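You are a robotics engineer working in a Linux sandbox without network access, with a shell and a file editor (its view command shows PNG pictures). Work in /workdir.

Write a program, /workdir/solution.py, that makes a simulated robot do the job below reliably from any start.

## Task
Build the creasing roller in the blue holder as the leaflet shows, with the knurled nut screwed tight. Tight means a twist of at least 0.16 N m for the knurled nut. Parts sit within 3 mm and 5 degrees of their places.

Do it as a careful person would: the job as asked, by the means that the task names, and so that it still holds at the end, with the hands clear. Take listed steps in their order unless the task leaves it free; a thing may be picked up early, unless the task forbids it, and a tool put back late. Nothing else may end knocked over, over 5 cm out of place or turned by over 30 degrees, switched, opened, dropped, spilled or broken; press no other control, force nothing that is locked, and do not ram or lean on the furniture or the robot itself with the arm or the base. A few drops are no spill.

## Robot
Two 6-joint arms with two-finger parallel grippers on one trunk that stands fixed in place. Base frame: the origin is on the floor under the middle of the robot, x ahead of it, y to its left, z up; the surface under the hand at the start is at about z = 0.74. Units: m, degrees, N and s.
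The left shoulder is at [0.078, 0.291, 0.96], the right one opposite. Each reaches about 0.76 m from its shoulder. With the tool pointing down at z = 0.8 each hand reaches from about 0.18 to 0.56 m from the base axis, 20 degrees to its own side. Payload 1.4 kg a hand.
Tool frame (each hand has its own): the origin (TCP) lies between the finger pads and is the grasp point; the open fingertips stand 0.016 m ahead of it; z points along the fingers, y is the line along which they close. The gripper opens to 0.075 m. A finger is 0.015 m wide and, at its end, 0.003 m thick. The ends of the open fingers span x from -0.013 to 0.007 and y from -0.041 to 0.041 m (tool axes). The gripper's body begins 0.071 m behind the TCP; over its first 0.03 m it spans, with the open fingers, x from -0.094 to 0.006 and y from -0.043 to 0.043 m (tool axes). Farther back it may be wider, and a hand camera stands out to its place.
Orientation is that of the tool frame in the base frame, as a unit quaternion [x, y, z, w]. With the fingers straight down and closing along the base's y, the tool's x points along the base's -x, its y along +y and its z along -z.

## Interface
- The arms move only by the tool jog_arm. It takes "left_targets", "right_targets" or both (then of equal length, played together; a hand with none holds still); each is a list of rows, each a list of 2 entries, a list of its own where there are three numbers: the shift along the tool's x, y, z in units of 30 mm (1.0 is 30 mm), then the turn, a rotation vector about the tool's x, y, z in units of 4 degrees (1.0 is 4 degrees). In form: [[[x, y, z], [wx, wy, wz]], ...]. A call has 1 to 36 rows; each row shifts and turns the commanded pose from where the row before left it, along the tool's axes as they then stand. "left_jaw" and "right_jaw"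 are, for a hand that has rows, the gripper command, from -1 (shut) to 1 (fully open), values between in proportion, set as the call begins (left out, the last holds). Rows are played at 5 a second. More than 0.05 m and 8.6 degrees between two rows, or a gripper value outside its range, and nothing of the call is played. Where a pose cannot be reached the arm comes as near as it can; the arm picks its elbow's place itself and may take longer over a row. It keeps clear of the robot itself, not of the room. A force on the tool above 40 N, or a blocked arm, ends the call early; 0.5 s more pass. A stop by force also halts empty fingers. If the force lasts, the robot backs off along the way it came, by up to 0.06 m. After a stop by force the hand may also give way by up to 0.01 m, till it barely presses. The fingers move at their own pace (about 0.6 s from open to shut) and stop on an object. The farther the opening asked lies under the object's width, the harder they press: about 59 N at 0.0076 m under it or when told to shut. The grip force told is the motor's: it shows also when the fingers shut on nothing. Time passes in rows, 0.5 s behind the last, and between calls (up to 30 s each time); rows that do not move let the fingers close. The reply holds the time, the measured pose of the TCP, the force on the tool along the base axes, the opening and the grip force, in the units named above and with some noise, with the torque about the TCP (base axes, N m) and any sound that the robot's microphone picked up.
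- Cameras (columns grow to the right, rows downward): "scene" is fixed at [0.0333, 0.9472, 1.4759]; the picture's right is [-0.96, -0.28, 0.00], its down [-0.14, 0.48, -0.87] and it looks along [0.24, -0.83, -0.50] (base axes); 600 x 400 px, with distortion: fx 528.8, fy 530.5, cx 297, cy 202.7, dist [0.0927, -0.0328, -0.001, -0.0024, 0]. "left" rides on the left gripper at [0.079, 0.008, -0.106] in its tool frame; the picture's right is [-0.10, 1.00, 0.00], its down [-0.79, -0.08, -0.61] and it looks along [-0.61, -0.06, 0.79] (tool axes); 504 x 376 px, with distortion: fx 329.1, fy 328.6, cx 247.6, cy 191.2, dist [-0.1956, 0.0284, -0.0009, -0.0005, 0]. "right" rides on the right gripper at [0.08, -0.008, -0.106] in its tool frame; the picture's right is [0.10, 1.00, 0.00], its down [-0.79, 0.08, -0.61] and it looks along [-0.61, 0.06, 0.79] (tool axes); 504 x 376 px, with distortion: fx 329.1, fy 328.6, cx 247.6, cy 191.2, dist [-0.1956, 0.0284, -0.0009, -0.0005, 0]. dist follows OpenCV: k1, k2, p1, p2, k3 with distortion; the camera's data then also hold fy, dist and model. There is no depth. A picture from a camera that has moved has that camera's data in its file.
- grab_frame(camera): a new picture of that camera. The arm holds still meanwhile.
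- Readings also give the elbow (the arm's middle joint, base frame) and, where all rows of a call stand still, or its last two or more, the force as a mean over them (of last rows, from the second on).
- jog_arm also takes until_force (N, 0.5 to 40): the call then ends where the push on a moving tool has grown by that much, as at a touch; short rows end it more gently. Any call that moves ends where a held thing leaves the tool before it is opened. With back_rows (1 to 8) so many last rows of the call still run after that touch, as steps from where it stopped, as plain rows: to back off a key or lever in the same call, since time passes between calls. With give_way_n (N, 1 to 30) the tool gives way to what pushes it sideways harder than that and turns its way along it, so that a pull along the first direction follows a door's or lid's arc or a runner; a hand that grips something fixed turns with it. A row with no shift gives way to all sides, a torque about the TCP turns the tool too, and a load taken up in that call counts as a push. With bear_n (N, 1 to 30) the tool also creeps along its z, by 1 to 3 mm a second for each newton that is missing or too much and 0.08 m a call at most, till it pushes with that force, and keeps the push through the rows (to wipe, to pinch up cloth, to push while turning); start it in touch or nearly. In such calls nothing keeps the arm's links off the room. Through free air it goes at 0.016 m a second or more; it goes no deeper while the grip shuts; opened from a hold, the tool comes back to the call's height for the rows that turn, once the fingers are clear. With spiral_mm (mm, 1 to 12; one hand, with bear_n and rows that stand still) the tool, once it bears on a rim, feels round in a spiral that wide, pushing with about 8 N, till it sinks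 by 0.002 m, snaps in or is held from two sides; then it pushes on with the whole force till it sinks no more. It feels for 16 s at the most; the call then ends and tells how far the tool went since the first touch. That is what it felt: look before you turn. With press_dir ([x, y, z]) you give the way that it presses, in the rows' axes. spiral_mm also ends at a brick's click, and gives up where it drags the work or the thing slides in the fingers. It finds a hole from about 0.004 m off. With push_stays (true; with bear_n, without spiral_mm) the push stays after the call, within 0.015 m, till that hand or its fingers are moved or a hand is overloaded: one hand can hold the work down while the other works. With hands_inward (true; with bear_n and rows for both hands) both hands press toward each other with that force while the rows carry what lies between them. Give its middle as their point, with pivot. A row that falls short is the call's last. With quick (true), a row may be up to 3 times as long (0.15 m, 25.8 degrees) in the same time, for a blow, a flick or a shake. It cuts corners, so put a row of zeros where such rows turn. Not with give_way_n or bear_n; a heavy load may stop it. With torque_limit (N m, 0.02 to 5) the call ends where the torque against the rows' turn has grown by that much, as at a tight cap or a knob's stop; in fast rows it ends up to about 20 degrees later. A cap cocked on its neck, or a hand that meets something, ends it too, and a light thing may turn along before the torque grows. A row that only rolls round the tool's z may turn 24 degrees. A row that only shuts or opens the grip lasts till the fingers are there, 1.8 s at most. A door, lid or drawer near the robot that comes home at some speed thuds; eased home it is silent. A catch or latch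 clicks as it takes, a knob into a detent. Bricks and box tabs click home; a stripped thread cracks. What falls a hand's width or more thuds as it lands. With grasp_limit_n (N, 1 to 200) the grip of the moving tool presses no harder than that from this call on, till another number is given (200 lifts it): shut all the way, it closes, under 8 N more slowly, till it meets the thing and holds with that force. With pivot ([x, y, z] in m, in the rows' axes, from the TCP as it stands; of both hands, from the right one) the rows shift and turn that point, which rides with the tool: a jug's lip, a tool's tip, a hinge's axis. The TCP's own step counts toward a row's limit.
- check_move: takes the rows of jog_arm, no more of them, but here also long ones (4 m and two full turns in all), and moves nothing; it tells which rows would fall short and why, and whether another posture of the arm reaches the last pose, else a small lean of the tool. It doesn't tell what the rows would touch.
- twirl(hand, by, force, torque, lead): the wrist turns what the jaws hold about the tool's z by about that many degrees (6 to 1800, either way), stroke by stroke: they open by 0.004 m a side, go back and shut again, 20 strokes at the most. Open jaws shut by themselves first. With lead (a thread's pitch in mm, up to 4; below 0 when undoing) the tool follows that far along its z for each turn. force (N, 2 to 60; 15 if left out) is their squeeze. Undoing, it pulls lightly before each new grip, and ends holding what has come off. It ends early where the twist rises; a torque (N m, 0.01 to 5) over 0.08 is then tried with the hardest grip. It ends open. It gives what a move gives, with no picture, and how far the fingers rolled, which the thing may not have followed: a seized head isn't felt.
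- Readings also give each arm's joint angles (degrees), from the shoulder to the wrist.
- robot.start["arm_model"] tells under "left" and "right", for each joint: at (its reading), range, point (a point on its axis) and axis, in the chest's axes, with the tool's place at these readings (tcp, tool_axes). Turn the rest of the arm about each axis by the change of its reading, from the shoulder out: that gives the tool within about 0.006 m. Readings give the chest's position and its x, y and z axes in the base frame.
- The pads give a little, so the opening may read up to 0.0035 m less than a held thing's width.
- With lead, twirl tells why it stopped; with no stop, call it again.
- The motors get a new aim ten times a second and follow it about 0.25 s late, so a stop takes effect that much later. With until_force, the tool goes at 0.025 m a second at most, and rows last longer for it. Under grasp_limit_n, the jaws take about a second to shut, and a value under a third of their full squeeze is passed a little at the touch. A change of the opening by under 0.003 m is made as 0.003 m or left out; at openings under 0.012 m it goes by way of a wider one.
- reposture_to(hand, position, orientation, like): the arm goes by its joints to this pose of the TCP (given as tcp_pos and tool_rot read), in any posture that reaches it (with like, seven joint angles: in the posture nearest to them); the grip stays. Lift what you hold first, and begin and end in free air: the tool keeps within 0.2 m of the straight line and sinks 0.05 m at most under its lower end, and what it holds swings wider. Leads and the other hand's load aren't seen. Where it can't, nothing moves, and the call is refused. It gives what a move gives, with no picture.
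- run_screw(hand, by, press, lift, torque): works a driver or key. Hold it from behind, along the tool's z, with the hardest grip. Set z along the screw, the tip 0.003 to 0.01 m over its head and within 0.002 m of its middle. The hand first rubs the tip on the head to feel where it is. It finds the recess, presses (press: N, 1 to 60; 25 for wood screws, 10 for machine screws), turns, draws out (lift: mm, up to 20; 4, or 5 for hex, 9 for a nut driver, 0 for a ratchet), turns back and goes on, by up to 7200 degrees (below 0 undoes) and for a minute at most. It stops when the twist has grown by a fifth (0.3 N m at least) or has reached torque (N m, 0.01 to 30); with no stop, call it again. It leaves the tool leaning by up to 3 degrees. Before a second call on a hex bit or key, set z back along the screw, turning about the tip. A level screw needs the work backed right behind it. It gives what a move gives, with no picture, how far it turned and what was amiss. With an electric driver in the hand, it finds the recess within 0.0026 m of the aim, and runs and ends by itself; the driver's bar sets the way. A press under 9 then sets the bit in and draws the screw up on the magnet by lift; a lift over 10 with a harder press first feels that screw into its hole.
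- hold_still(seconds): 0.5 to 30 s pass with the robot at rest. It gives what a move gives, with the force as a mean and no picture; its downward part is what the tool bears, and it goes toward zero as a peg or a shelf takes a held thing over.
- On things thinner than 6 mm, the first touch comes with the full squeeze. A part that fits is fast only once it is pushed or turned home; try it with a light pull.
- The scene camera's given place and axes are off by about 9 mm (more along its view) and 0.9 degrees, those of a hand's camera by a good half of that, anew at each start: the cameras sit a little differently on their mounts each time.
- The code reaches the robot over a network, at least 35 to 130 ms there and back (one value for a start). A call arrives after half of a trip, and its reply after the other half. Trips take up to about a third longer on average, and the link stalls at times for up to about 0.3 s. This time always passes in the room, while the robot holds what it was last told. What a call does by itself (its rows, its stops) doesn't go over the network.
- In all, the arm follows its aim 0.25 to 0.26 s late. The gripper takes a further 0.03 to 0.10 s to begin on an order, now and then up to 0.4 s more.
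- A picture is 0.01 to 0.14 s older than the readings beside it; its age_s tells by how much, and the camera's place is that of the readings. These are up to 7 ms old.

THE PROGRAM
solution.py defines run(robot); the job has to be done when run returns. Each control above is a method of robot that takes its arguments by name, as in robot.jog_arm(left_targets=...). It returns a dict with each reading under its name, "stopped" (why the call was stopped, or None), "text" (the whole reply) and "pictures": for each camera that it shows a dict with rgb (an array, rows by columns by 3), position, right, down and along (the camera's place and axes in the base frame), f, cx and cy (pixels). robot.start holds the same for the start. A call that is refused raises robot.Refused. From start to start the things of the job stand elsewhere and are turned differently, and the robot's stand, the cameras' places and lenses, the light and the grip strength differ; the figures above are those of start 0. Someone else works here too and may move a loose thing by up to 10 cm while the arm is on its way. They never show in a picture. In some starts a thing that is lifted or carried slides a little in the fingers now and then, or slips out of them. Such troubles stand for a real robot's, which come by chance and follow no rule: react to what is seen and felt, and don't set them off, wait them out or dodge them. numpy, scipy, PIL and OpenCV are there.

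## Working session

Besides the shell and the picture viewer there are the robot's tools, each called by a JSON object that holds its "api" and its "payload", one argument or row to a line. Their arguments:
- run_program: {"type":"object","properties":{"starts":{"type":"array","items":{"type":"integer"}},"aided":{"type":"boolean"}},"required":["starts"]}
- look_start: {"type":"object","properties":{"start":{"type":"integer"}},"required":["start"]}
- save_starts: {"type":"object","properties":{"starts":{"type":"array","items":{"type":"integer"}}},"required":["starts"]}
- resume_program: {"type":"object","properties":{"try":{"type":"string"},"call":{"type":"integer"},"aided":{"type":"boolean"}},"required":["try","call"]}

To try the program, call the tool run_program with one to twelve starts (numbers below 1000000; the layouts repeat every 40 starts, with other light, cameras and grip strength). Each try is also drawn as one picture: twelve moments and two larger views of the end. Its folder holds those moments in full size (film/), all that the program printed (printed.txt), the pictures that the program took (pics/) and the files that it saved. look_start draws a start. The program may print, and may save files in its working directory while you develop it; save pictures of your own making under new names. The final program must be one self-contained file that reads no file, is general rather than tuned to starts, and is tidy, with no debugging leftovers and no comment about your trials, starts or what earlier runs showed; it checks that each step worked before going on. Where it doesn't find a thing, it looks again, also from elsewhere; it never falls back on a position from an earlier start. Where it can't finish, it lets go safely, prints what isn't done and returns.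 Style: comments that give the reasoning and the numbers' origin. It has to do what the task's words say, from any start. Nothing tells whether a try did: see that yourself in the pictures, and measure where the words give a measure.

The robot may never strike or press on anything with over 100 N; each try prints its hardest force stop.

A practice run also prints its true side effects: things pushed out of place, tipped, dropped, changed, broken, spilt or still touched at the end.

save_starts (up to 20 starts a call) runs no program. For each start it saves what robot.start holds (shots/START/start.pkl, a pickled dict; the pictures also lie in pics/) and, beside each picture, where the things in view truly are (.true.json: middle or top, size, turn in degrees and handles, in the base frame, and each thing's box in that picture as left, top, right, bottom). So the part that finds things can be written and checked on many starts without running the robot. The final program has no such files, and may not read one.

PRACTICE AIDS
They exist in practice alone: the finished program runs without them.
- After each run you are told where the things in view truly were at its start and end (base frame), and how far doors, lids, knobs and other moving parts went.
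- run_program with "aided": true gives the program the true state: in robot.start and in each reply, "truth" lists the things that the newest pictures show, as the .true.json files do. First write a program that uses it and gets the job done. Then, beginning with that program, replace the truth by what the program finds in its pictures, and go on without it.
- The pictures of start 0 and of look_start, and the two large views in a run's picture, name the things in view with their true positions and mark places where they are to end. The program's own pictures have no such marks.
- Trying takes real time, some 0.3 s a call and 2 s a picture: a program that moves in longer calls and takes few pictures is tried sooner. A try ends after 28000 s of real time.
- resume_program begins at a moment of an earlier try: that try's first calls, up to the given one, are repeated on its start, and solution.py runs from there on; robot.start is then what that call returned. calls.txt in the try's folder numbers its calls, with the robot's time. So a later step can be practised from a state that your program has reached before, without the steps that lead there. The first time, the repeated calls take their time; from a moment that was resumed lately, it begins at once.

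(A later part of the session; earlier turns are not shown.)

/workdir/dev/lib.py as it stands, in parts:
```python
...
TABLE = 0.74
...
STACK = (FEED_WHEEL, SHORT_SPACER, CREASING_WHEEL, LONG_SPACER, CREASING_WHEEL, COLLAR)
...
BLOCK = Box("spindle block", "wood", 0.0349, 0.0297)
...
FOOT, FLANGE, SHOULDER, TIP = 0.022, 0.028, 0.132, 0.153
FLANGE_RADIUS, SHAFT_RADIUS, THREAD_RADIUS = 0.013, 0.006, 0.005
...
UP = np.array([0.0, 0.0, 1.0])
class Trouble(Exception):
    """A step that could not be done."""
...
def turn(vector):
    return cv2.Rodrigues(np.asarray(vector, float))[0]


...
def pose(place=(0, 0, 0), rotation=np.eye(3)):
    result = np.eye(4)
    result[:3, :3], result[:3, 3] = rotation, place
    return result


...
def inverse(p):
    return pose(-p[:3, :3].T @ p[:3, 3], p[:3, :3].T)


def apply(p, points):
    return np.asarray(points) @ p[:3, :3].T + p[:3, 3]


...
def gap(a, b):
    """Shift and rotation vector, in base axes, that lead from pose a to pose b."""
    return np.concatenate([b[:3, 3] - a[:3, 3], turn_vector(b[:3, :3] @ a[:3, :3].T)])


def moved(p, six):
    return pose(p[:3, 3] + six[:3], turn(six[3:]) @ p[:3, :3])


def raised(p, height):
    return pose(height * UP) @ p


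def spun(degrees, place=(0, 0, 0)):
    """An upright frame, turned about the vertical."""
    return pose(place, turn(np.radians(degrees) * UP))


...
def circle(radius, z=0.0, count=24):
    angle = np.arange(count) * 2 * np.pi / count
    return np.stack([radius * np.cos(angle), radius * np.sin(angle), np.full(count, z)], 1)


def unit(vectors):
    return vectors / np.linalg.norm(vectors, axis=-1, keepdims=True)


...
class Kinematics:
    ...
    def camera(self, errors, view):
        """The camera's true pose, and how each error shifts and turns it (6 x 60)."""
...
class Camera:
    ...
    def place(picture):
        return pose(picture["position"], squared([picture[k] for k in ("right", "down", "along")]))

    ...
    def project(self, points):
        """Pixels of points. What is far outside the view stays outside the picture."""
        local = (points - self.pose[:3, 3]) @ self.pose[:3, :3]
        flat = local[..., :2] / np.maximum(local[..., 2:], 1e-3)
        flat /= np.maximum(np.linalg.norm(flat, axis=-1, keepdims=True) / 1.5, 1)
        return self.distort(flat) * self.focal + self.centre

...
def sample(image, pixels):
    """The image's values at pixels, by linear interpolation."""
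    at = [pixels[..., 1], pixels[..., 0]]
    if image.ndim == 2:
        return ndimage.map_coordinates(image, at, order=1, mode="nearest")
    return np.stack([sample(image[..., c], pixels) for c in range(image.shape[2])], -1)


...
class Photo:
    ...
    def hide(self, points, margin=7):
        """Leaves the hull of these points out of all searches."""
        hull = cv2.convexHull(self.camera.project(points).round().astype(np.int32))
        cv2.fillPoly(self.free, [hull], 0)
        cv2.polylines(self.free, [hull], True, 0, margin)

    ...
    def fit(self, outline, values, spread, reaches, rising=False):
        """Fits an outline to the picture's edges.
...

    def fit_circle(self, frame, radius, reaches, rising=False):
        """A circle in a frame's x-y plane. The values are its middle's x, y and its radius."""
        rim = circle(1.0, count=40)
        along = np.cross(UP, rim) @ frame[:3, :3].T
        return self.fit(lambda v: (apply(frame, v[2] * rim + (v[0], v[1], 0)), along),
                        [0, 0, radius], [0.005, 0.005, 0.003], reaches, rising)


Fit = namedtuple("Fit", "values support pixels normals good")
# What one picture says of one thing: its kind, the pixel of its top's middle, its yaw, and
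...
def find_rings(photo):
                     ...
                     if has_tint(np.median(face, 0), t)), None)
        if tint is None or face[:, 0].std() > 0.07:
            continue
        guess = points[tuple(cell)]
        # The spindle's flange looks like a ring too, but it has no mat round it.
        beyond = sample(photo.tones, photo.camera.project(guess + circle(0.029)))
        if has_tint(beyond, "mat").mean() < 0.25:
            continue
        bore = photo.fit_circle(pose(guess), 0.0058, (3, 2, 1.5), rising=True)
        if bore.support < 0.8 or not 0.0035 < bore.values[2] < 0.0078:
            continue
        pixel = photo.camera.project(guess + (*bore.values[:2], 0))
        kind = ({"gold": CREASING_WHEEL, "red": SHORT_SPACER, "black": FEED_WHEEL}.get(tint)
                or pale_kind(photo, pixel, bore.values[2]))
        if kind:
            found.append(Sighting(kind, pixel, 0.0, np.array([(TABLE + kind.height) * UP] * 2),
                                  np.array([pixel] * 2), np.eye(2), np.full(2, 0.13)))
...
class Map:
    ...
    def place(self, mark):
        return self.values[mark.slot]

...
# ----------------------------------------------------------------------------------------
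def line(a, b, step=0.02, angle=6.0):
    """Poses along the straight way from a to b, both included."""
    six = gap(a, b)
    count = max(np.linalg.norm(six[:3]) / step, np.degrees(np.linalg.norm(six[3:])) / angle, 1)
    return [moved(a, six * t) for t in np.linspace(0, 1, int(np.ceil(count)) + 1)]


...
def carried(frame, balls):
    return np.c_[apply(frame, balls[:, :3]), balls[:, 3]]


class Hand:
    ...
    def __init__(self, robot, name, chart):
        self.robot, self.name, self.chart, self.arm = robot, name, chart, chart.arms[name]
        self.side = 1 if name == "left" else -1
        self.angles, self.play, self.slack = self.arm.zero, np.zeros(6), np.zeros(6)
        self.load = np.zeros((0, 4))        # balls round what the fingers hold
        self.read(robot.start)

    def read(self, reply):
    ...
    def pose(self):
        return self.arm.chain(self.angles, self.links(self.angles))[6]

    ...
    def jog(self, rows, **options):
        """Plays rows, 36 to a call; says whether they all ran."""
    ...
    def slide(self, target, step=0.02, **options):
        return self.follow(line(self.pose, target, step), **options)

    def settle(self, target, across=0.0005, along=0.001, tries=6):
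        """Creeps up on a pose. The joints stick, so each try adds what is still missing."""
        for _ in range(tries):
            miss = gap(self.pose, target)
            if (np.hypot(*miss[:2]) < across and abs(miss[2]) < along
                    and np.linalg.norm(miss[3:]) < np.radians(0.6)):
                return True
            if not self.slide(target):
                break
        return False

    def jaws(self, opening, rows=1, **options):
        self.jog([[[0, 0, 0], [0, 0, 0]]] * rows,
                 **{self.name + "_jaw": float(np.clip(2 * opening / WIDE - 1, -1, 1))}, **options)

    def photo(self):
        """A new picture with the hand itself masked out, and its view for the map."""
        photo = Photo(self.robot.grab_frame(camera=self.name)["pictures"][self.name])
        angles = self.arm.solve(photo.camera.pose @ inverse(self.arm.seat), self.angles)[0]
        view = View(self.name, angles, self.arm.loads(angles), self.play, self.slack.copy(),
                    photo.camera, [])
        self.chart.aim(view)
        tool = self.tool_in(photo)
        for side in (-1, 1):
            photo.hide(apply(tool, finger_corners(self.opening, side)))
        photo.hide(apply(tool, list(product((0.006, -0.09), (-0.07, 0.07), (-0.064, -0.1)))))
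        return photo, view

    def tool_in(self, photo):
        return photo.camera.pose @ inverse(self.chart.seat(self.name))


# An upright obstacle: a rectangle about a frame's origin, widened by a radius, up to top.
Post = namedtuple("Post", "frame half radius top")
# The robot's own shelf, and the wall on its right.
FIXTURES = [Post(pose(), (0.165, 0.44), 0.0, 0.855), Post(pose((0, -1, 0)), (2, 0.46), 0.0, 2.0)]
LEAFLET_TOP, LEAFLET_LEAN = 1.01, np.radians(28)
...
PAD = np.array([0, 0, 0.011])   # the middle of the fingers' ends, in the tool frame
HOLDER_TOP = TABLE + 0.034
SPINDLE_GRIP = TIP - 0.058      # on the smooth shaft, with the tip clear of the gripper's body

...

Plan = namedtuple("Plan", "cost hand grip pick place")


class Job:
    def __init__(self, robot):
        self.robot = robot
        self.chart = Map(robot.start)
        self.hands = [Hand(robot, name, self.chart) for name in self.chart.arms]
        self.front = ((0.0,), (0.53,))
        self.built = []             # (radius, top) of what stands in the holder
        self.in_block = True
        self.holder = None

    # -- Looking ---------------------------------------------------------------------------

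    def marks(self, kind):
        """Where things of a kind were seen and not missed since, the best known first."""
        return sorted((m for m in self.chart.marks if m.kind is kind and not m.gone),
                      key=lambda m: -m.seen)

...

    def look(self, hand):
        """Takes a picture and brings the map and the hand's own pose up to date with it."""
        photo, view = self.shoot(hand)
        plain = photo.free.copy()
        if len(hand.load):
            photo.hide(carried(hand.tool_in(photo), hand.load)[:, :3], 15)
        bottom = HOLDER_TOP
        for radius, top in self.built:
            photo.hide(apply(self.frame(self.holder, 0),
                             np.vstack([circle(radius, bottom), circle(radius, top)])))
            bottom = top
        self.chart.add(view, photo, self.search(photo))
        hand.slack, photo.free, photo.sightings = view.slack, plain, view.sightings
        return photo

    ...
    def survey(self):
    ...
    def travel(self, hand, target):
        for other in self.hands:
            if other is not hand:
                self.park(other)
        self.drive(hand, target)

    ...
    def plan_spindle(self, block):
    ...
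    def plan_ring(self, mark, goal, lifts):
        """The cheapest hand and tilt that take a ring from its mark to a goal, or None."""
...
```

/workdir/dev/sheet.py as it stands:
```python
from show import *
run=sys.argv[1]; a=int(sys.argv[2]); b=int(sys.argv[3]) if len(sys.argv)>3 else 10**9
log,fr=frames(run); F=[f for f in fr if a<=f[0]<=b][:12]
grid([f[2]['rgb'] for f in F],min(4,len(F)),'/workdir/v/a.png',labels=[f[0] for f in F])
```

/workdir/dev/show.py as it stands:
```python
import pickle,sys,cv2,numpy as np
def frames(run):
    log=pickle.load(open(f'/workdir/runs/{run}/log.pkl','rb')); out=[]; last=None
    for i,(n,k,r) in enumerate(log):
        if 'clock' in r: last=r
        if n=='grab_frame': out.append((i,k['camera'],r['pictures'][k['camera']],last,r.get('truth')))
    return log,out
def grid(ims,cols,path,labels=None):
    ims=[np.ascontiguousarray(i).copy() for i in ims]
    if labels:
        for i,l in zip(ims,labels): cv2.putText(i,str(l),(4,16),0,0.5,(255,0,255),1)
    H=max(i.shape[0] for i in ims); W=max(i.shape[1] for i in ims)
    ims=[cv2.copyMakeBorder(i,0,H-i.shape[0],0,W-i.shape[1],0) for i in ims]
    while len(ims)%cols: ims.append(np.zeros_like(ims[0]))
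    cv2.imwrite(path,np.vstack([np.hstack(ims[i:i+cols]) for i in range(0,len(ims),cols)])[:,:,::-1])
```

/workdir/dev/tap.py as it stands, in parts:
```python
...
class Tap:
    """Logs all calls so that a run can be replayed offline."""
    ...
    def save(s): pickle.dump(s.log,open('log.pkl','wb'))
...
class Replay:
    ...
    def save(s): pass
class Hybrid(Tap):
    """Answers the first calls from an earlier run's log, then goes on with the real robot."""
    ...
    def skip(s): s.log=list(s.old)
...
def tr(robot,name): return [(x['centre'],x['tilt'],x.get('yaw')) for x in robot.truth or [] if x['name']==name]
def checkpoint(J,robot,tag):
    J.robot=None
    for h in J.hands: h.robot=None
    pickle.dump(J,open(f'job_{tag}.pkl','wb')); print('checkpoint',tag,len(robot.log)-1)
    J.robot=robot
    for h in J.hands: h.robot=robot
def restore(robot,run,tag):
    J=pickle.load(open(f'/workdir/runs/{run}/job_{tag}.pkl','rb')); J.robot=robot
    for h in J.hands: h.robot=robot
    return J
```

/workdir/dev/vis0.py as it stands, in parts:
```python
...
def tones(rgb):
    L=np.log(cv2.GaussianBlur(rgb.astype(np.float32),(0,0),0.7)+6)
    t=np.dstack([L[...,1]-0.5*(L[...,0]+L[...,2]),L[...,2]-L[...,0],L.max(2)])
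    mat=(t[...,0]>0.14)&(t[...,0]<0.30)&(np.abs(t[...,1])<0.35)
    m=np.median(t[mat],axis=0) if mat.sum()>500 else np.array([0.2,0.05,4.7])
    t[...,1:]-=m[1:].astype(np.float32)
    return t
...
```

```bash
cd /workdir/dev; cat build.sh; cat > t_fl.py <<'EOF'
from lib import *
from tap import *
from show import grid
robot=Replay('013_start8')
J=Job(robot); J.survey()
block=J.marks(BLOCK)[0]; P=J.plan_spindle(block); h=P.hand; name='steel spindle'
src=lambda: J.frame(block,TABLE+BLOCK.height-FOOT)@spun(P.pick)
ims=[];grip=None
while len(robot.log)<len(robot.all):
    n,k,r=robot.all[len(robot.log)]
    if n!='grab_frame': h.read(getattr(robot,n)()); continue
    ph=J.look(h); i=len(robot.log)-1
    if i==42: grip=inverse(src())@h.tool_in(ph); J.in_block=False
    frame=src() if grip is None else h.tool_in(ph)@inverse(grip)
    f=ph.fit_circle(frame@pose(FLANGE*UP,np.diag([1,-1,-1])),FLANGE_RADIUS,(8,4,2,1.5))
    rim=circle(1.0,count=40); along=-np.cross(UP,rim)@frame[:3,:3].T
    g=ph.fit(lambda v:(apply(frame,0.013*rim+FLANGE*UP+v),along),[0,0,0],[0.01]*3,(12,6,3,1.5),rising=True)
    print(i,f.values*1e3,f.support,g.values*1e3,g.support,tr(robot,name))
    im=r['pictures']['left']['rgb']; c=ph.camera.project(apply(frame,FLANGE*UP)).round().astype(int)
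    a=np.clip(c-45,0,None); cr=cv2.resize(im[a[1]:a[1]+90,a[0]:a[0]+90],None,fx=4,fy=4,interpolation=cv2.INTER_CUBIC)
    for p,ok in zip(g.pixels,g.good): cv2.circle(cr,tuple(((p-a+0.5)*4).round().astype(int)),1,(255,255,0) if ok else (255,0,0),-1)
    ims.append(cr)
grid(ims,5,'/workdir/v/a.png')
EOF
python3 t_fl.py
```

```text
#!/bin/bash
cat /workdir/src/[a-z]_*.py > /workdir/dev/lib.py
33 [ 0.01 -0.1  12.79] 0.925 [ 3.03  0.1  -3.61] 0.925 [([0.343, 0.122, 0.824], 0, -107.0)]
37 [ 0.06  0.04 12.88] 0.85 [ 1.05 -0.07 -1.5 ] 0.85 [([0.343, 0.122, 0.824], 0, -107.0)]
42 [ 0.15  0.04 12.84] 0.9 [ 1.47 -0.09 -1.93] 0.85 [([0.342, 0.122, 0.824], 1, -107.0)]
45 [ 0.1   0.1  12.86] 0.9 [ 1.24 -0.14 -1.62] 0.925 [([0.387, -0.051, 0.877], 0, -90.0)]
50 [ 0.16  0.45 12.89] 0.875 [ 1.11 -0.48 -1.37] 0.85 [([0.387, -0.05, 0.851], 0, -90.0)]
52 [-2.09  0.37 12.74] 0.925 [ 0.08 -0.45 -3.23] 0.925 [([0.387, -0.051, 0.828], 0, -90.0)]
57 [-2.14  0.38 12.76] 0.85 [-0.11 -0.46 -3.02] 0.85 [([0.387, -0.05, 0.85], 2, -90.0)]
59 [-2.1   0.38 12.76] 0.8 [-0.1  -0.46 -2.98] 0.8 [([0.389, -0.051, 0.829], 2, -90.0)]
64 [-2.14  0.37 12.77] 0.9 [-0.2  -0.45 -2.88] 0.9 [([0.388, -0.049, 0.858], 1, -90.0)]
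66 [-2.15  0.35 12.73] 0.9 [ 0.15 -0.44 -3.41] 0.9 [([0.388, -0.051, 0.829], 2, -90.0)]
71 [-2.17  0.37 12.75] 0.875 [-0.06 -0.45 -3.14] 0.9 [([0.385, -0.051, 0.858], 2, -90.0)]
73 [-3.98  0.34 12.71] 1.0 [-1.62 -0.44 -3.58] 1.0 [([0.388, -0.051, 0.829], 1, -90.0)]
78 [-4.02  0.39 12.73] 0.925 [-1.77 -0.48 -3.4 ] 0.95 [([0.385, -0.054, 0.852], 4, -90.0)]
80 [-6.01  0.27 12.7 ] 0.85 [-3.6  -0.37 -3.72] 0.85 [([0.385, -0.054, 0.85], 2, -90.0)]
```

View /workdir/v/a.png

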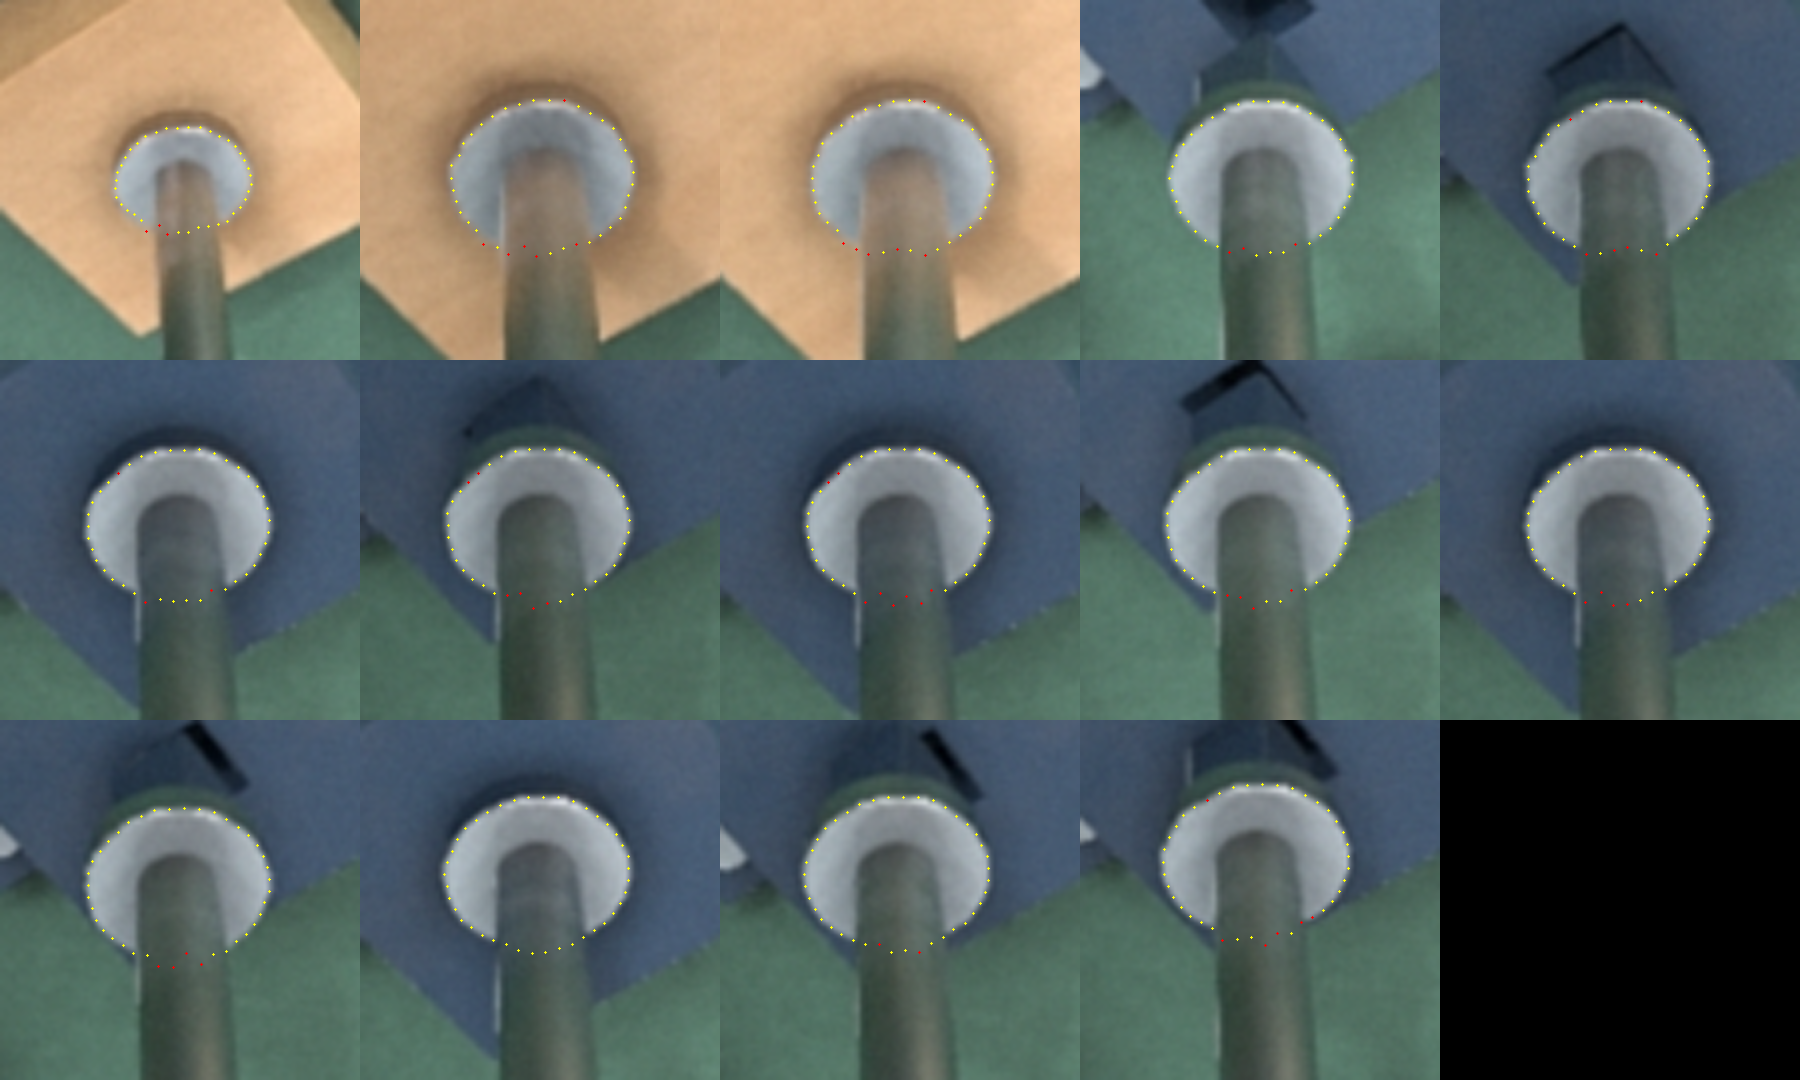

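```bash
cd /workdir; python3 - <<'EOF'
s=open('src/d_motion.py').read()
old=s[s.index("    def settle(self"):s.index("    def jaws(self")]
new='''    def settle(self, target, across=0.0005, along=0.001, tries=6):
        """Creeps up on a pose. The joints stick, so each try adds what is still missing."""
        for _ in range(tries):
            miss = gap(self.pose, target)
            if (np.hypot(*miss[:2]) < across and abs(miss[2]) < along
                    and np.linalg.norm(miss[3:]) < np.radians(0.6)):
                return
            if not self.slide(moved(self.pose, GAIN * miss)):
                return

    def sink(self, target, step=0.004, push=0.009):
        """Goes down to a pose in short calls; returns how far above it the hand came to rest.

        In free air the hand trails its command by up to 5 mm. Where it trails by more than
        push, it bears on something, with about 1 N for each further millimetre.
        """
        lag = 0.0
        while True:
            before = self.pose
            miss = gap(before, target)
            if miss[2] > -0.0007:
                return -miss[2]
            if lag > push:
                self.slide(raised(before, lag - 0.004))
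                return -miss[2]
            shift = GAIN * miss
            shift[2] = max(miss[2] - 0.0005, -step)
            if not self.slide(moved(before, shift), max(step / 3, 0.002)):
                return -gap(self.pose, target)[2]
            lag += gap(before, self.pose)[2] - shift[2]

    def feel(self, width):
        """Bears down on a rim and spirals till what it holds sinks into the hole."""
        self.jog([STILL] * 3, bear_n=6, spiral_mm=1000 * width, press_dir=(-self.pose[2, :3]).tolist())

'''
s=s.replace(old,new).replace("self.jog([[[0, 0, 0], [0, 0, 0]]] * rows,","self.jog([STILL] * rows,")
s=s.replace('''def line(a, b''','''STILL = [[0, 0, 0], [0, 0, 0]]
GAIN = 0.7      # each move scatters by about 0.4 mm, so a miss is not taken out in full


def line(a, b''')
open('src/d_motion.py','w').write(s)

s=open('src/b_vision.py').read()
old=s[s.index("    def fit_circle"):s.index("Fit = namedtuple")]
new='''    def fit_circle(self, frame, radius, reaches, inside=None):
        """A circle in a frame's x-y plane, "dark" or "bright" inside if that is known.

        The values are its middle's x, y and its radius.
        """
        rim = circle(1.0, count=40)
        along = np.cross(UP, rim) @ frame[:3, :3].T * (-1 if inside == "bright" else 1)
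        return self.fit(lambda v: (apply(frame, v[2] * rim + (v[0], v[1], 0)), along),
                        [0, 0, radius], [0.005, 0.005, 0.003], reaches, bool(inside))

    def find_circle(self, frame, radius, inside, reach):
        """The same for a circle that may lie as far as reach from the frame's origin."""
        grid = np.arange(-reach, reach + 1e-4, 0.0005)
        shifts = np.stack(np.meshgrid(grid, grid, [0]), -1).reshape(-1, 1, 3)
        inner, outer = (sample(self.tones[..., 2],
                               self.camera.project(apply(frame, shifts + circle(radius + side))))
                        for side in (-0.001, 0.001))
        step = np.tanh((inner - outer) / 0.15) * (1 if inside == "bright" else -1)
        shift = shifts[np.argmax(step.mean(1) - 0.1 * np.linalg.norm(shifts[:, 0], axis=1) / reach), 0]
        fit = self.fit_circle(frame @ pose(shift), radius, (4, 2.5, 1.5), inside)
        return fit._replace(values=fit.values + shift)


'''
s=s.replace(old,new).replace("(3, 2, 1.5), rising=True)",'(3, 2, 1.5), "dark")')
open('src/b_vision.py','w').write(s)
EOF
cat > src/f_steps.py <<'EOF'

    # -- Finding and holding ---------------------------------------------------------------

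    def find(self, kind):
        if not self.marks(kind):
            raise Trouble("the %s is nowhere to be seen" % kind.name)
        return self.marks(kind)[0]

    def sees(self, hand, mark):
        return any(mark is other for other, _ in self.look(hand).sightings)

    def measure_held(self, hand, photo, held, level=None):
        """Brings the grip up to date with a picture; False if the thing is not in the fingers.

        Its circle shows in which direction from the camera it lies. How far away is told by
        its level, where it stands on something, and else by a clear change of its size.
        """
        tool, eye = hand.tool_in(photo), photo.camera.pose[:3, 3]
        frame = tool @ inverse(held.grip) @ pose(held.height * UP)
        fit = photo.find_circle(frame, held.radius, held.inside, 0.012)
        if fit.support < 0.65 or abs(fit.values[2] / held.radius - 1) > 0.15:
            return False
        middle = apply(frame, (*fit.values[:2], 0))
        if level is not None:
            scale = (level + held.height - eye[2]) / (middle[2] - eye[2])
            held.radius = fit.values[2] * scale
        else:
            scale = held.radius / fit.values[2]
            scale = scale if abs(scale - 1) > 0.02 else 1
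        shift = apply(inverse(frame), eye + scale * (middle - eye))
        note("  held", shift * 1e3, fit.values[2] * 1e3, fit.support)
        if held.kind is BLOCK:
            # The spindle rather turns about the pads than slides across them.
            pad = apply(held.grip, PAD)
            swing = np.cross(shift, UP) / (pad[2] - held.height)
            held.grip = inverse(pose(pad + shift[2] * UP, turn(swing)) @ pose(-pad)) @ held.grip
        else:
            held.grip = pose(-shift) @ held.grip
        return True

    # -- The spindle -----------------------------------------------------------------------

    def take_spindle(self):
        for _ in range(5):
            block = self.find(BLOCK)
            plan = self.plan_spindle(block)
            hand, level = plan.hand, TABLE + BLOCK.height - FOOT

            def source():
                return self.frame(block, level) @ spun(plan.pick)

            hand.jaws(0.05)
            self.travel(hand, source() @ pose((-0.05, 0, 0.03)) @ plan.grip)
            if not self.sees(hand, block):
                block.gone = True
                continue
            hand.slide(raised(source(), 0.008) @ plan.grip, 0.01)
            self.look(hand)
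            if not block.gone:
                hand.sink(source() @ plan.grip)
                hand.settle(source() @ plan.grip, 0.0007, 0.002)
                hand.jaws(0)
                photo = self.look(hand)
                held = Held(BLOCK, plan, inverse(source()) @ hand.pose, FLANGE, 0.01285, "bright")
                if 0.008 < hand.opening < 0.014 and self.measure_held(hand, photo, held, level):
                    self.in_block = False
                    hand.load = carried(inverse(held.grip), balls_round(FLANGE_RADIUS, 0, FLANGE))
                    hand.slide(raised(hand.pose, 0.045), 0.004)
                    return held
                hand.jaws(0.05)
            hand.slide(source() @ pose((-0.05, 0, 0.03)) @ plan.grip)
        raise Trouble("the spindle could not be gripped")

    def mount_spindle(self):
        held = self.take_spindle()
        hand = held.plan.hand

        def over(lift):
            return self.frame(self.holder, HOLDER_TOP - FOOT + lift) @ spun(held.plan.place) @ held.grip

        def check(level=None):
            if not self.measure_held(hand, self.look(hand), held, level):
                raise Trouble("the spindle slipped out of the fingers")
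            note("  spindle", gap(over(0), hand.pose)[:3] * 1e3, truth(self, "steel spindle"))

        self.travel(hand, over(FOOT + 0.028))
        for attempt in range(8):
            check()
            hand.slide(over(FOOT + 0.012), 0.005)
            hand.sink(over(FOOT + 0.003))
            check()
            hand.settle(over(FOOT + 0.003), 0.0004, 0.0025)
            note("  aimed", gap(over(0), hand.pose)[:3] * 1e3)
            rest = hand.sink(over(FOOT - 0.008), 0.003)
            if rest > 0.004:
                check(HOLDER_TOP)
                if attempt % 2:
                    hand.feel(0.003)
                    rest = -gap(hand.pose, over(FOOT - 0.008))[2]
            if rest < 0.004 and hand.sink(over(-0.001), 0.005) < 0.005:
                break
            hand.slide(raised(hand.pose, 0.02), 0.005)
        else:
            raise Trouble("the spindle's foot would not go into the socket")
        check()
        hand.jaws(0.05)
        hand.load = NOTHING
        hand.slide(over(0) @ inverse(held.grip) @ pose((-0.05, 0, 0.03)) @ held.grip, 0.01)
        self.built = [(FLANGE_RADIUS, HOLDER_TOP - FOOT + FLANGE), (SHAFT_RADIUS, TIP_LEVEL)]
        self.look(hand)

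    # -- The rings -------------------------------------------------------------------------

    def pick(self, mark, plan):
        """Takes a ring off the mat; None if it is not there after all."""
        hand, kind = plan.hand, mark.kind

        def source():
            return spun(plan.pick, self.frame(mark)[:3, 3])

        hand.jaws(2 * kind.radius + 0.02)
        self.travel(hand, raised(source(), 0.05) @ plan.grip)
        seen = self.sees(hand, mark)
        if not mark.gone:
            hand.slide(raised(source(), kind.height / 2 + 0.012) @ plan.grip, 0.008)
            seen |= self.sees(hand, mark)
        held = None
        if seen and not mark.gone:
            hand.sink(source() @ plan.grip, 0.008)
            hand.settle(source() @ plan.grip, 0.001, 0.002)
            hand.jaws(0)
            photo = self.look(hand, mark)
            held = Held(kind, plan, inverse(source()) @ hand.pose, kind.height, kind.bore, "dark")
            if (abs(hand.opening + 0.001 - 2 * kind.radius) < 0.003
                    and self.measure_held(hand, photo, held, TABLE)):
                hand.load = carried(inverse(held.grip), balls_round(kind.radius, 0, kind.height))
            else:
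                held = None
                hand.jaws(2 * kind.radius + 0.02)
        mark.gone = True
        hand.slide(raised(source(), 0.05) @ plan.grip, 0.01)
        return held

    def stack(self, kind):
        level = self.built[-2][1]
        mark = self.find(kind)

        def top():
            return self.frame(self.holder, TIP_LEVEL)[:3, 3]

        plan = self.plan_ring(mark, pose(top()), (0.02, -0.05))
        note(kind.name, plan.hand.name, plan.cost, np.degrees(np.arcsin(plan.grip[0, 2])))
        held, hand = self.pick(mark, plan), plan.hand

        def over(lift, side=0.0):
            return spun(plan.place, top()) @ pose((0, side, lift)) @ held.grip

        def check(level=None):
            if not self.measure_held(hand, self.look(hand), held, level):
                raise Trouble("the %s slipped out of the fingers" % kind.name)
            note("  ring", gap(over(0), hand.pose)[:3] * 1e3, truth(self, kind.name))

        self.travel(hand, over(0.022, kind.radius + 0.018))
        check()
        hand.slide(over(0.022), 0.01)
        for attempt in range(6):
            hand.slide(over(0.013), 0.005)
            hand.sink(over(0.004))
            check()
            hand.settle(over(0.004), 0.0005, 0.0025)
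            note("  aimed", gap(over(0), hand.pose)[:3] * 1e3)
            if hand.sink(over(-0.009), 0.003) < 0.004:
                break
            check(TIP_LEVEL)
            hand.slide(raised(hand.pose, 0.02), 0.005)
        else:
            raise Trouble("the %s would not go over the tip" % kind.name)
        depth = min(TIP_LEVEL - level - 0.001, apply(held.grip, PAD)[2] - 0.076 / held.grip[2, 2] - 0.011)
        note("  past shoulder", hand.sink(over(-0.03), 0.005) * 1e3)
        note("  down", hand.sink(over(-depth), 0.012) * 1e3, depth)
        check()
        hand.jaws(2 * kind.radius + 0.016)
        hand.load = NOTHING
        self.built.insert(-1, (kind.radius, level + kind.height))
        hand.slide(over(0.03), 0.012)
        self.look(hand)
        note("  end", truth(self, kind.name), truth(self, "steel spindle"))


def note(*words):
    print(*words)


def truth(job, name):
    return [(t["centre"], t["tilt"]) for t in job.robot.truth or [] if t["name"] == name]
EOF
python3 - <<'EOF'
s=open('/workdir/src/e_job.py').read()
s=s.replace('''Plan = namedtuple("Plan", "cost hand grip pick place")
''','''def balls_round(radius, bottom, top):
    return np.c_[np.vstack([circle(radius, bottom), circle(radius, top)]), np.zeros(48)]


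Plan = namedtuple("Plan", "cost hand grip pick place")


class Held:
    """A thing in the fingers, and the circle on it (height, radius, inside) that shows how."""

    def __init__(self, kind, plan, grip, height, radius, inside):
        self.kind, self.plan, self.grip = kind, plan, grip
        self.height, self.radius, self.inside = height, radius, inside
''')
s=s.replace("SPINDLE_GRIP = TIP","TIP_LEVEL = HOLDER_TOP - FOOT + TIP\nSPINDLE_GRIP = TIP")
s=s.replace('''    def look(self, hand):''','''    def look(self, hand, gripped=None):''').replace('''        if len(hand.load):
''','''        if gripped:
            photo.hide(apply(self.frame(gripped), balls_round(gripped.kind.radius, 0, gripped.kind.height)[:, :3]))
        if len(hand.load):
''')
open('/workdir/src/e_job.py','w').write(s)
s=open('/workdir/src/d_motion.py').read()
s=s.replace("self.load = np.zeros((0, 4))        #","self.load = NOTHING         #").replace("GAIN = 0.7","NOTHING = np.zeros((0, 4))\nGAIN = 0.7")
open('/workdir/src/d_motion.py','w').write(s)
EOF
dev/build.sh; cat > solution.py <<'EOF'
import sys; sys.path.insert(0,'/workdir/dev')
from lib import *
from tap import *
def run(robot):
    robot=Tap(robot)
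    try:
        J=Job(robot); J.survey(); checkpoint(J,robot,'survey')
        J.mount_spindle(); checkpoint(J,robot,'0')
        for i,kind in enumerate(STACK,1):
            J.stack(kind); checkpoint(J,robot,str(i))
    finally: robot.save()
EOF
```

```text
(no output)
```

{"api": "run_program", "payload": {
  "starts": [8],
  "aided": true
}}

```text
start 8: the program crashed; ended at 183 s after 127 calls; force stops 0; side effects: cr feed is still touched; picture: runs/014_start8/film.png
truly, at the start (base frame, m): steel spindle middle [0.343, 0.122, 0.824], turned -107.0 degrees; feed wheel middle [0.524, -0.101, 0.749], turned 37.0 degrees; short spacer middle [0.234, -0.164, 0.748], turned -80.0 degrees; creasing wheel middle [0.288, -0.105, 0.747], turned -173.0 degrees; long spacer middle [0.428, -0.153, 0.756], turned -128.0 degrees; creasing wheel middle [0.273, 0.009, 0.747], turned -93.0 degrees; steel collar middle [0.439, 0.024, 0.746], turned -156.0 degrees; knurled nut middle [0.315, -0.29, 0.747], turned 112.0 degrees; spindle block middle [0.343, 0.122, 0.755], turned -107.0 degrees; gusset envelope right flap middle [0.349, 0.331, 0.741], turned to -0.0 degrees (shut 90.0, open 0.0); gusset envelope right gusset middle [0.349, 0.36, 0.741], turned to -0.0 degrees (shut 90.0, open 0.0); leaflet middle [0.702, -0.095, 0.873], turned -96.0 degrees; gusset envelope middle [0.349, 0.45, 0.741], turned -90.0 degrees; gusset envelope bottom gusset middle [0.281, 0.45, 0.741], turned to 0.0 degrees (shut 90.0, open 0.0); gusset envelope bottom flap middle [0.233, 0.45, 0.741], turned to 0.0 degrees (shut 90.0, open 0.0); gusset envelope top gusset middle [0.419, 0.45, 0.741], turned to 0.0 degrees (shut 90.0, open 0.0)
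truly, at the end (base frame, m): steel spindle middle [0.387, -0.05, 0.828], turned -90.0 degrees; feed wheel middle [0.386, -0.05, 0.842], turned 53.0 degrees; short spacer middle [0.234, -0.164, 0.748], turned -80.0 degrees; creasing wheel middle [0.288, -0.105, 0.747], turned -173.0 degrees; long spacer middle [0.428, -0.153, 0.756], turned -128.0 degrees; creasing wheel middle [0.273, 0.009, 0.747], turned -93.0 degrees; steel collar middle [0.439, 0.024, 0.746], turned -156.0 degrees; knurled nut middle [0.315, -0.29, 0.747], turned 112.0 degrees; spindle block middle [0.34, 0.123, 0.755], turned -107.0 degrees; gusset envelope bottom gusset middle [0.281, 0.45, 0.741], turned to 0.0 degrees (shut 90.0, open 0.0); gusset envelope right gusset middle [0.349, 0.36, 0.741], turned to -0.0 degrees (shut 90.0, open 0.0); gusset envelope right flap middle [0.349, 0.331, 0.741], turned to -0.0 degrees (shut 90.0, open 0.0); gusset envelope middle [0.349, 0.45, 0.741], turned -90.0 degrees; leaflet middle [0.702, -0.095, 0.873], turned -96.0 degrees; gusset envelope top gusset middle [0.419, 0.45, 0.741], turned to 0.0 degrees (shut 90.0, open 0.0); gusset envelope left gusset middle [0.349, 0.54, 0.741], turned to -0.0 degrees (shut 90.0, open 0.0)
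truly, parts that move: gusset envelope right flap turns from 90 (shut) to 0 (open) degrees: -0 at the start, -0 to -0 on the way, -0 at the end; gusset envelope right gusset turns from 90 (shut) to 0 (open) degrees: -0 at the start, -0 to -0 on the way, -0 at the end; gusset envelope bottom gusset turns from 90 (shut) to 0 (open) degrees: 0 at the start, 0 to 0 on the way, 0 at the end; gusset envelope bottom flap turns from 90 (shut) to 0 (open) degrees: 0 at the start, 0 to 0 on the way, 0 at the end; gusset envelope top gusset turns from 90 (shut) to 0 (open) degrees: 0 at the start, 0 to 0 on the way, 0 at the end; gusset envelope top flap turns from 90 (shut) to 0 (open) degrees: 0 at the start, 0 to 0 on the way, 0 at the end; gusset envelope tab turns from 90 (shut) to 0 (open) degrees: 0 at the start, 0 to 0 on the way, 0 at the end; gusset envelope left gusset turns from 90 (shut) to 0 (open) degrees: -0 at the start, -0 to -0 on the way, -0 at the end
checkpoint survey 30
  held [0.71 0.43 0.05] 12.831719194178177 0.8
  held [0.08 0.02 0.  ] 12.848765340811799 0.95
  spindle [ 0.15  0.11 52.57] [([0.387, -0.05, 0.881], 1)]
  held [ 0.08 -0.01  0.  ] 12.883924811795676 0.95
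  spindle [ 0.93 -0.19 23.95] [([0.388, -0.05, 0.853], 1)]
  aimed [-0.65 -0.57 26.23]
  held [-0.38  0.02  0.49] 12.885585020184209 0.975
  spindle [-1.43 -0.6  22.31] [([0.386, -0.05, 0.85], 1)]
  held [-0.07  0.01  0.  ] 12.82804052020691 0.95
  spindle [-1.22  0.56 34.69] [([0.386, -0.05, 0.863], 1)]
  held [ 0.04 -0.02 -0.  ] 12.846354430433468 0.925
  spindle [-0.48  1.41 23.11] [([0.387, -0.049, 0.851], 1)]
  aimed [-0.18  0.06 23.47]
  held [0.07 0.01 0.  ] 12.820300943548396 0.925
  spindle [0.07 0.2  0.05] [([0.387, -0.05, 0.828], 0)]
checkpoint 0 88
feed wheel right 1.000005470132936 10.0
  held [-0.28  0.78 -0.76] 6.3967768047296225 1.0
  held [0.01 0.08 0.  ] 6.447971425023487 0.9
  ring [-22.89  30.13  21.11] [([0.361, -0.019, 0.937], 1)]
  held [ 0.01 -0.07  0.  ] 6.4431735051325445 0.925
  ring [ 0.67 -0.78  3.56] [([0.386, -0.05, 0.919], 1)]
  aimed [ 0.36 -0.16  3.87]
  past shoulder -1.6848444683582597
  down -0.27602853187846943 0.07361312663143627
Traceback (most recent call last):
  File "solution.py", line 10, in run
    J.stack(kind); checkpoint(J,robot,str(i))
    ~~~~~~~^^^^^^
  File "/workdir/dev/lib.py", line 1374, in stack
    check()
    ~~~~~^^
  File "/workdir/dev/lib.py", line 1353, in check
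    raise Trouble("the %s slipped out of the fingers" % kind.name)
lib.Trouble: the feed wheel slipped out of the fingers
```

```bash
cd /workdir; python3 dev/sheet.py 014_start8 80 127
```

```text
(no output)
```

View /workdir/v/a.png

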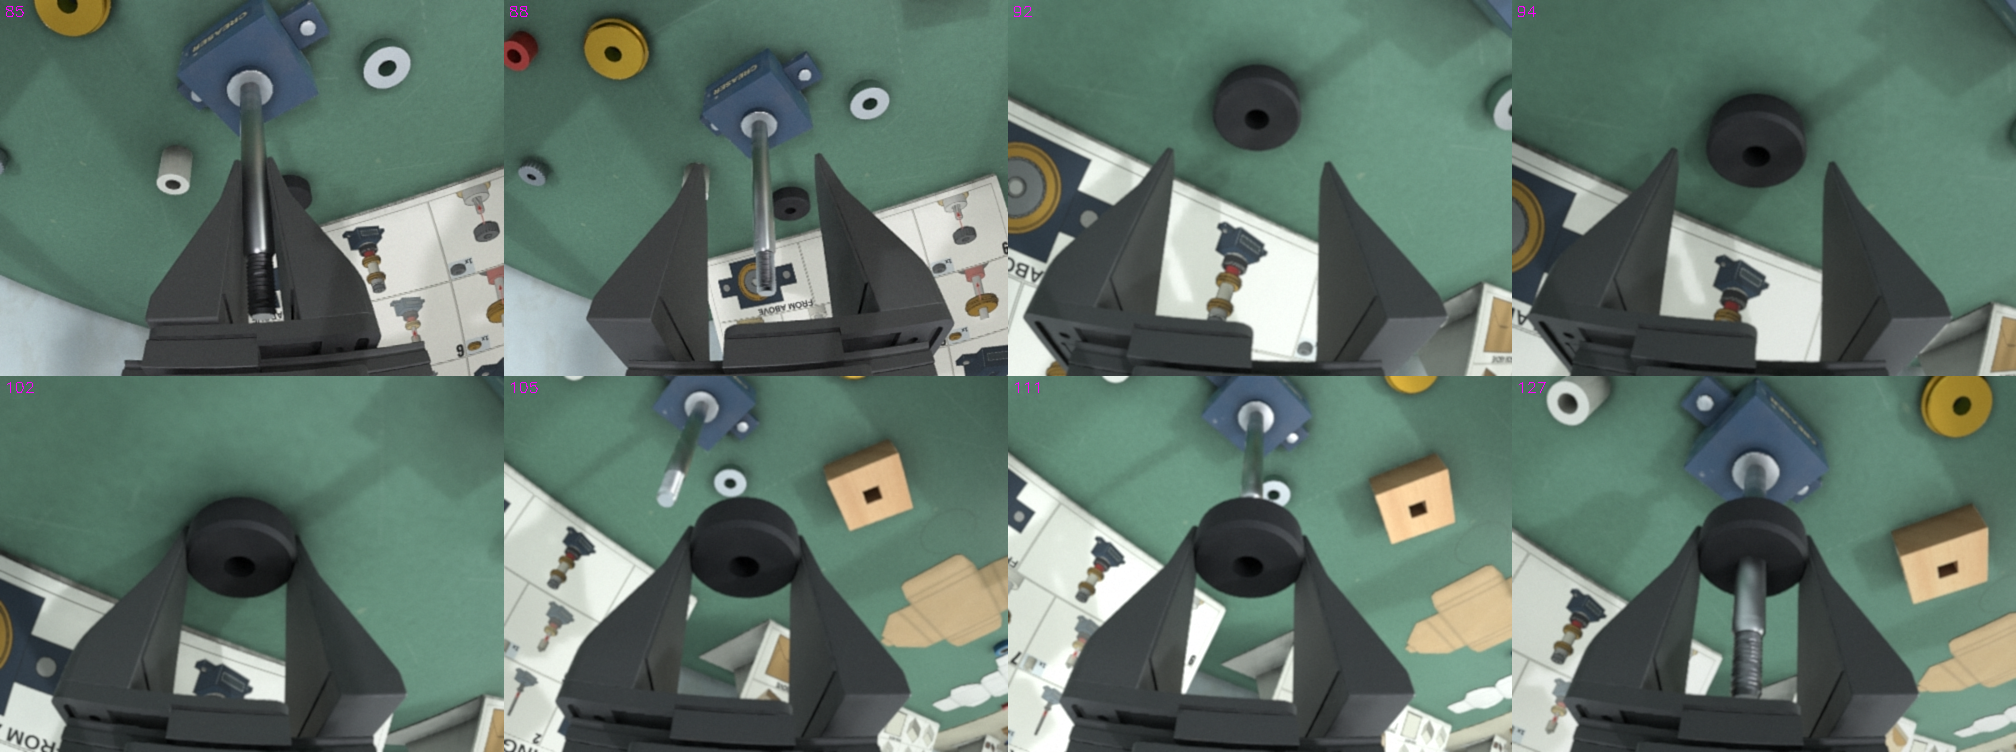

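```bash
cd /workdir/dev; python3 - <<'EOF'
from show import *
log,fr=frames('014_start8'); F={f[0]:f[2]['rgb'] for f in fr}
c=lambda i,u,v:cv2.resize(F[i][v-45:v+45,u-40:u+40],None,fx=8,fy=8,interpolation=cv2.INTER_CUBIC)
grid([c(105,168,105),c(88,262,272),c(127,238,280)],3,'/workdir/v/a.png')
EOF
```

```text
(no output)
```

View /workdir/v/a.png

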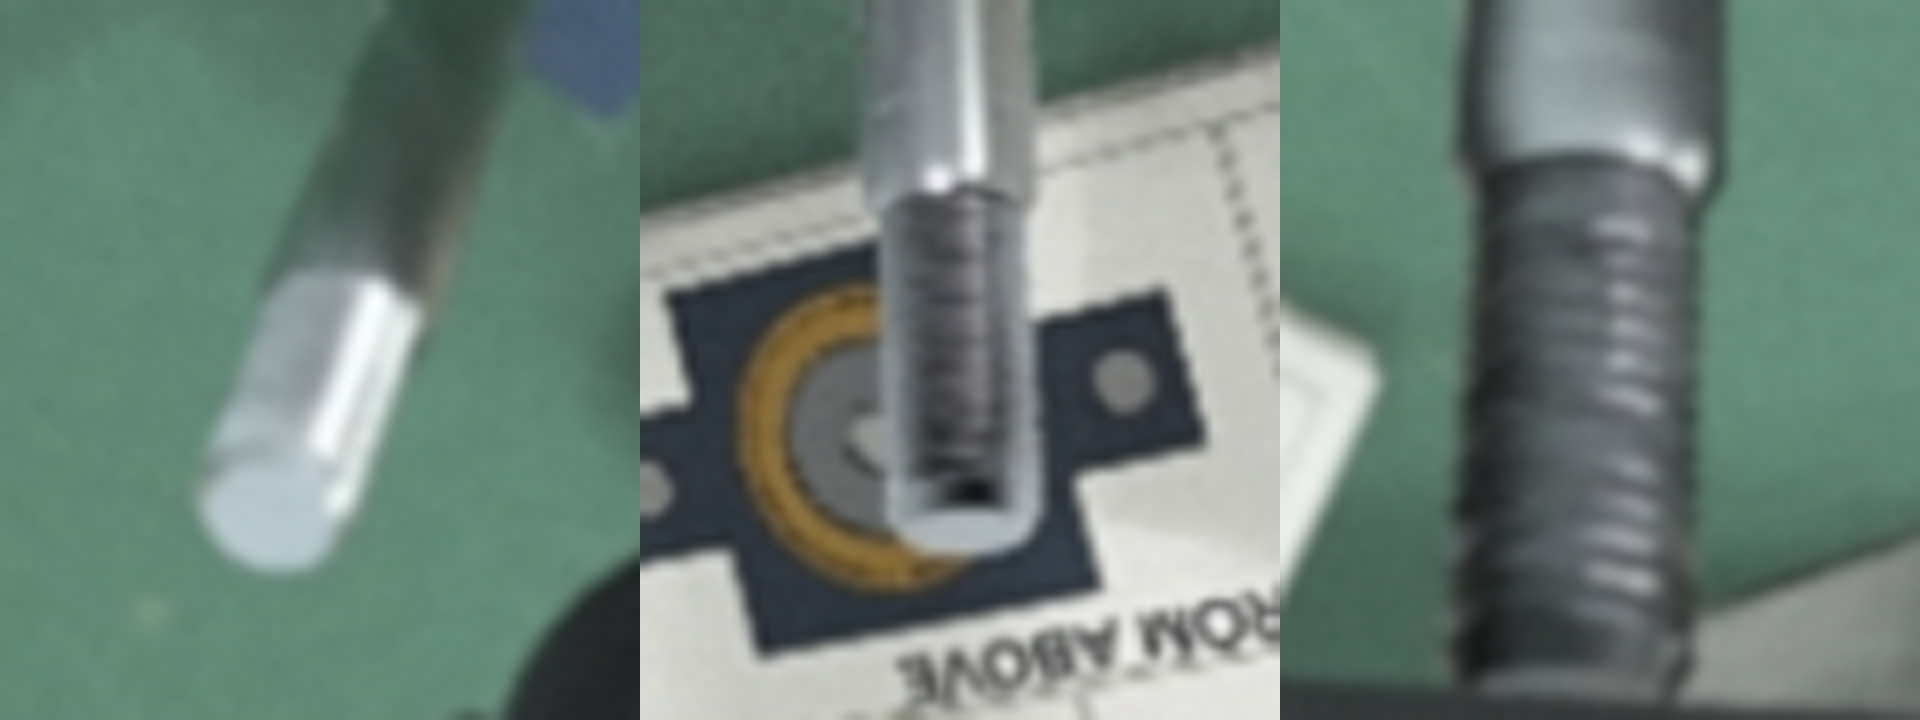

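```bash
cd /workdir; cat >> src/b_vision.py <<'EOF'


def find_tip(photo, place):
    """The spindle's tip near a place: the far half of its end, and the thread's two flanks."""
    away = np.append(unit(place[:2] - photo.camera.pose[:2, 3]), 0)
    across = np.cross(UP, away)
    angles = np.radians([-90] * 10 + list(range(-76, 80, 8)) + [90] * 10)[:, None]
    out = np.cos(angles) * away + np.sin(angles) * across
    flank = np.linspace(0.016, 0.002, 10)
    model = place + THREAD_RADIUS * out - np.r_[flank, [0.0008] * 20, flank[::-1]][:, None] * UP
    along = np.vstack([[UP] * 10, np.cross(UP, out[10:30]), [-UP] * 10])
    grid = np.arange(-0.004, 0.0041, 0.0004)
    shifts = np.stack(np.meshgrid(grid, grid, [0]), -1).reshape(-1, 1, 3)
    inner, outer = (sample(photo.tones, photo.camera.project(model + shifts + side * out))
                    for side in (-0.0007, 0.0007))
    # Steel has no green in it, which tells the tip from the mat whatever its shade.
    score = (np.tanh(np.linalg.norm((inner - outer) * (3, 1, 1), axis=2) / 0.3)
             - np.tanh(abs(inner[..., 0]) / 0.15))
    shift = shifts[np.argmax(score.mean(1)), 0]
    fit = photo.fit(lambda v: (model + (*v, 0), along), shift[:2], (0.002, 0.002), (2.5, 1.5))
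    if fit.good[10:30].sum() < 13 or fit.support < 0.6:
        return None
    return place + (*fit.values, 0)
EOF
python3 - <<'EOF'
s=open('/workdir/src/f_steps.py').read()
s=s.replace('''        def top():
            return self.frame(self.holder, TIP_LEVEL)[:3, 3]

        plan = self.plan_ring(mark, pose(top()), (0.02, -0.05))''','''        plan = self.plan_ring(mark, pose(self.tip()), (0.02, -0.05))''')
s=s.replace("spun(plan.place, top())","spun(plan.place, self.tip())")
s=s.replace('''            if not self.measure_held(hand, self.look(hand), held, level):
                raise Trouble("the %s slipped out of the fingers" % kind.name)
            note("  ring", gap(over(0), hand.pose)[:3] * 1e3, truth(self, kind.name))

        self.travel(hand, over(0.022, kind.radius + 0.018))
        check()
''','''            photo = self.look(hand)
            if not self.measure_held(hand, photo, held, level):
                raise Trouble("the %s slipped out of the fingers" % kind.name)
            note("  ring", gap(over(0), hand.pose)[:3] * 1e3, truth(self, kind.name))
            return photo

        self.travel(hand, over(0.022, kind.radius + 0.018))
        tip = find_tip(check(), self.tip())
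        if tip is not None:
            self.tip_shift += tip - self.tip()
        note("  tip", tip is not None, self.tip_shift * 1e3)
''')
s=s.replace('''depth)
        check()
''','''depth)
''')
s=s.replace('''    def sees(self''','''    def tip(self):
        return self.frame(self.holder, TIP_LEVEL)[:3, 3] + self.tip_shift

    def sees(self''')
s=s.replace('''                if attempt % 2:
                    hand.feel(0.003)
                    rest = -gap(hand.pose, over(FOOT - 0.008))[2]
''','''                hand.feel(0.003)
                rest = -gap(hand.pose, over(FOOT - 0.008))[2]
''')
open('/workdir/src/f_steps.py','w').write(s)
s=open('/workdir/src/e_job.py').read()
s=s.replace("        self.holder = None\n","        self.holder = None\n        self.tip_shift = np.zeros(3)\n")
open('/workdir/src/e_job.py','w').write(s)
EOF
dev/build.sh; cat > solution.py <<'EOF'
import sys; sys.path.insert(0,'/workdir/dev')
from lib import *
from tap import *
def run(robot):
    robot=Hybrid(robot,'014_start8',88); robot.skip()
    try:
        J=restore(robot,'014_start8','0'); J.tip_shift=np.zeros(3)
        for i,kind in enumerate(STACK,1):
            J.stack(kind); checkpoint(J,robot,str(i))
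    finally: robot.save()
EOF
```

```text
(no output)
```

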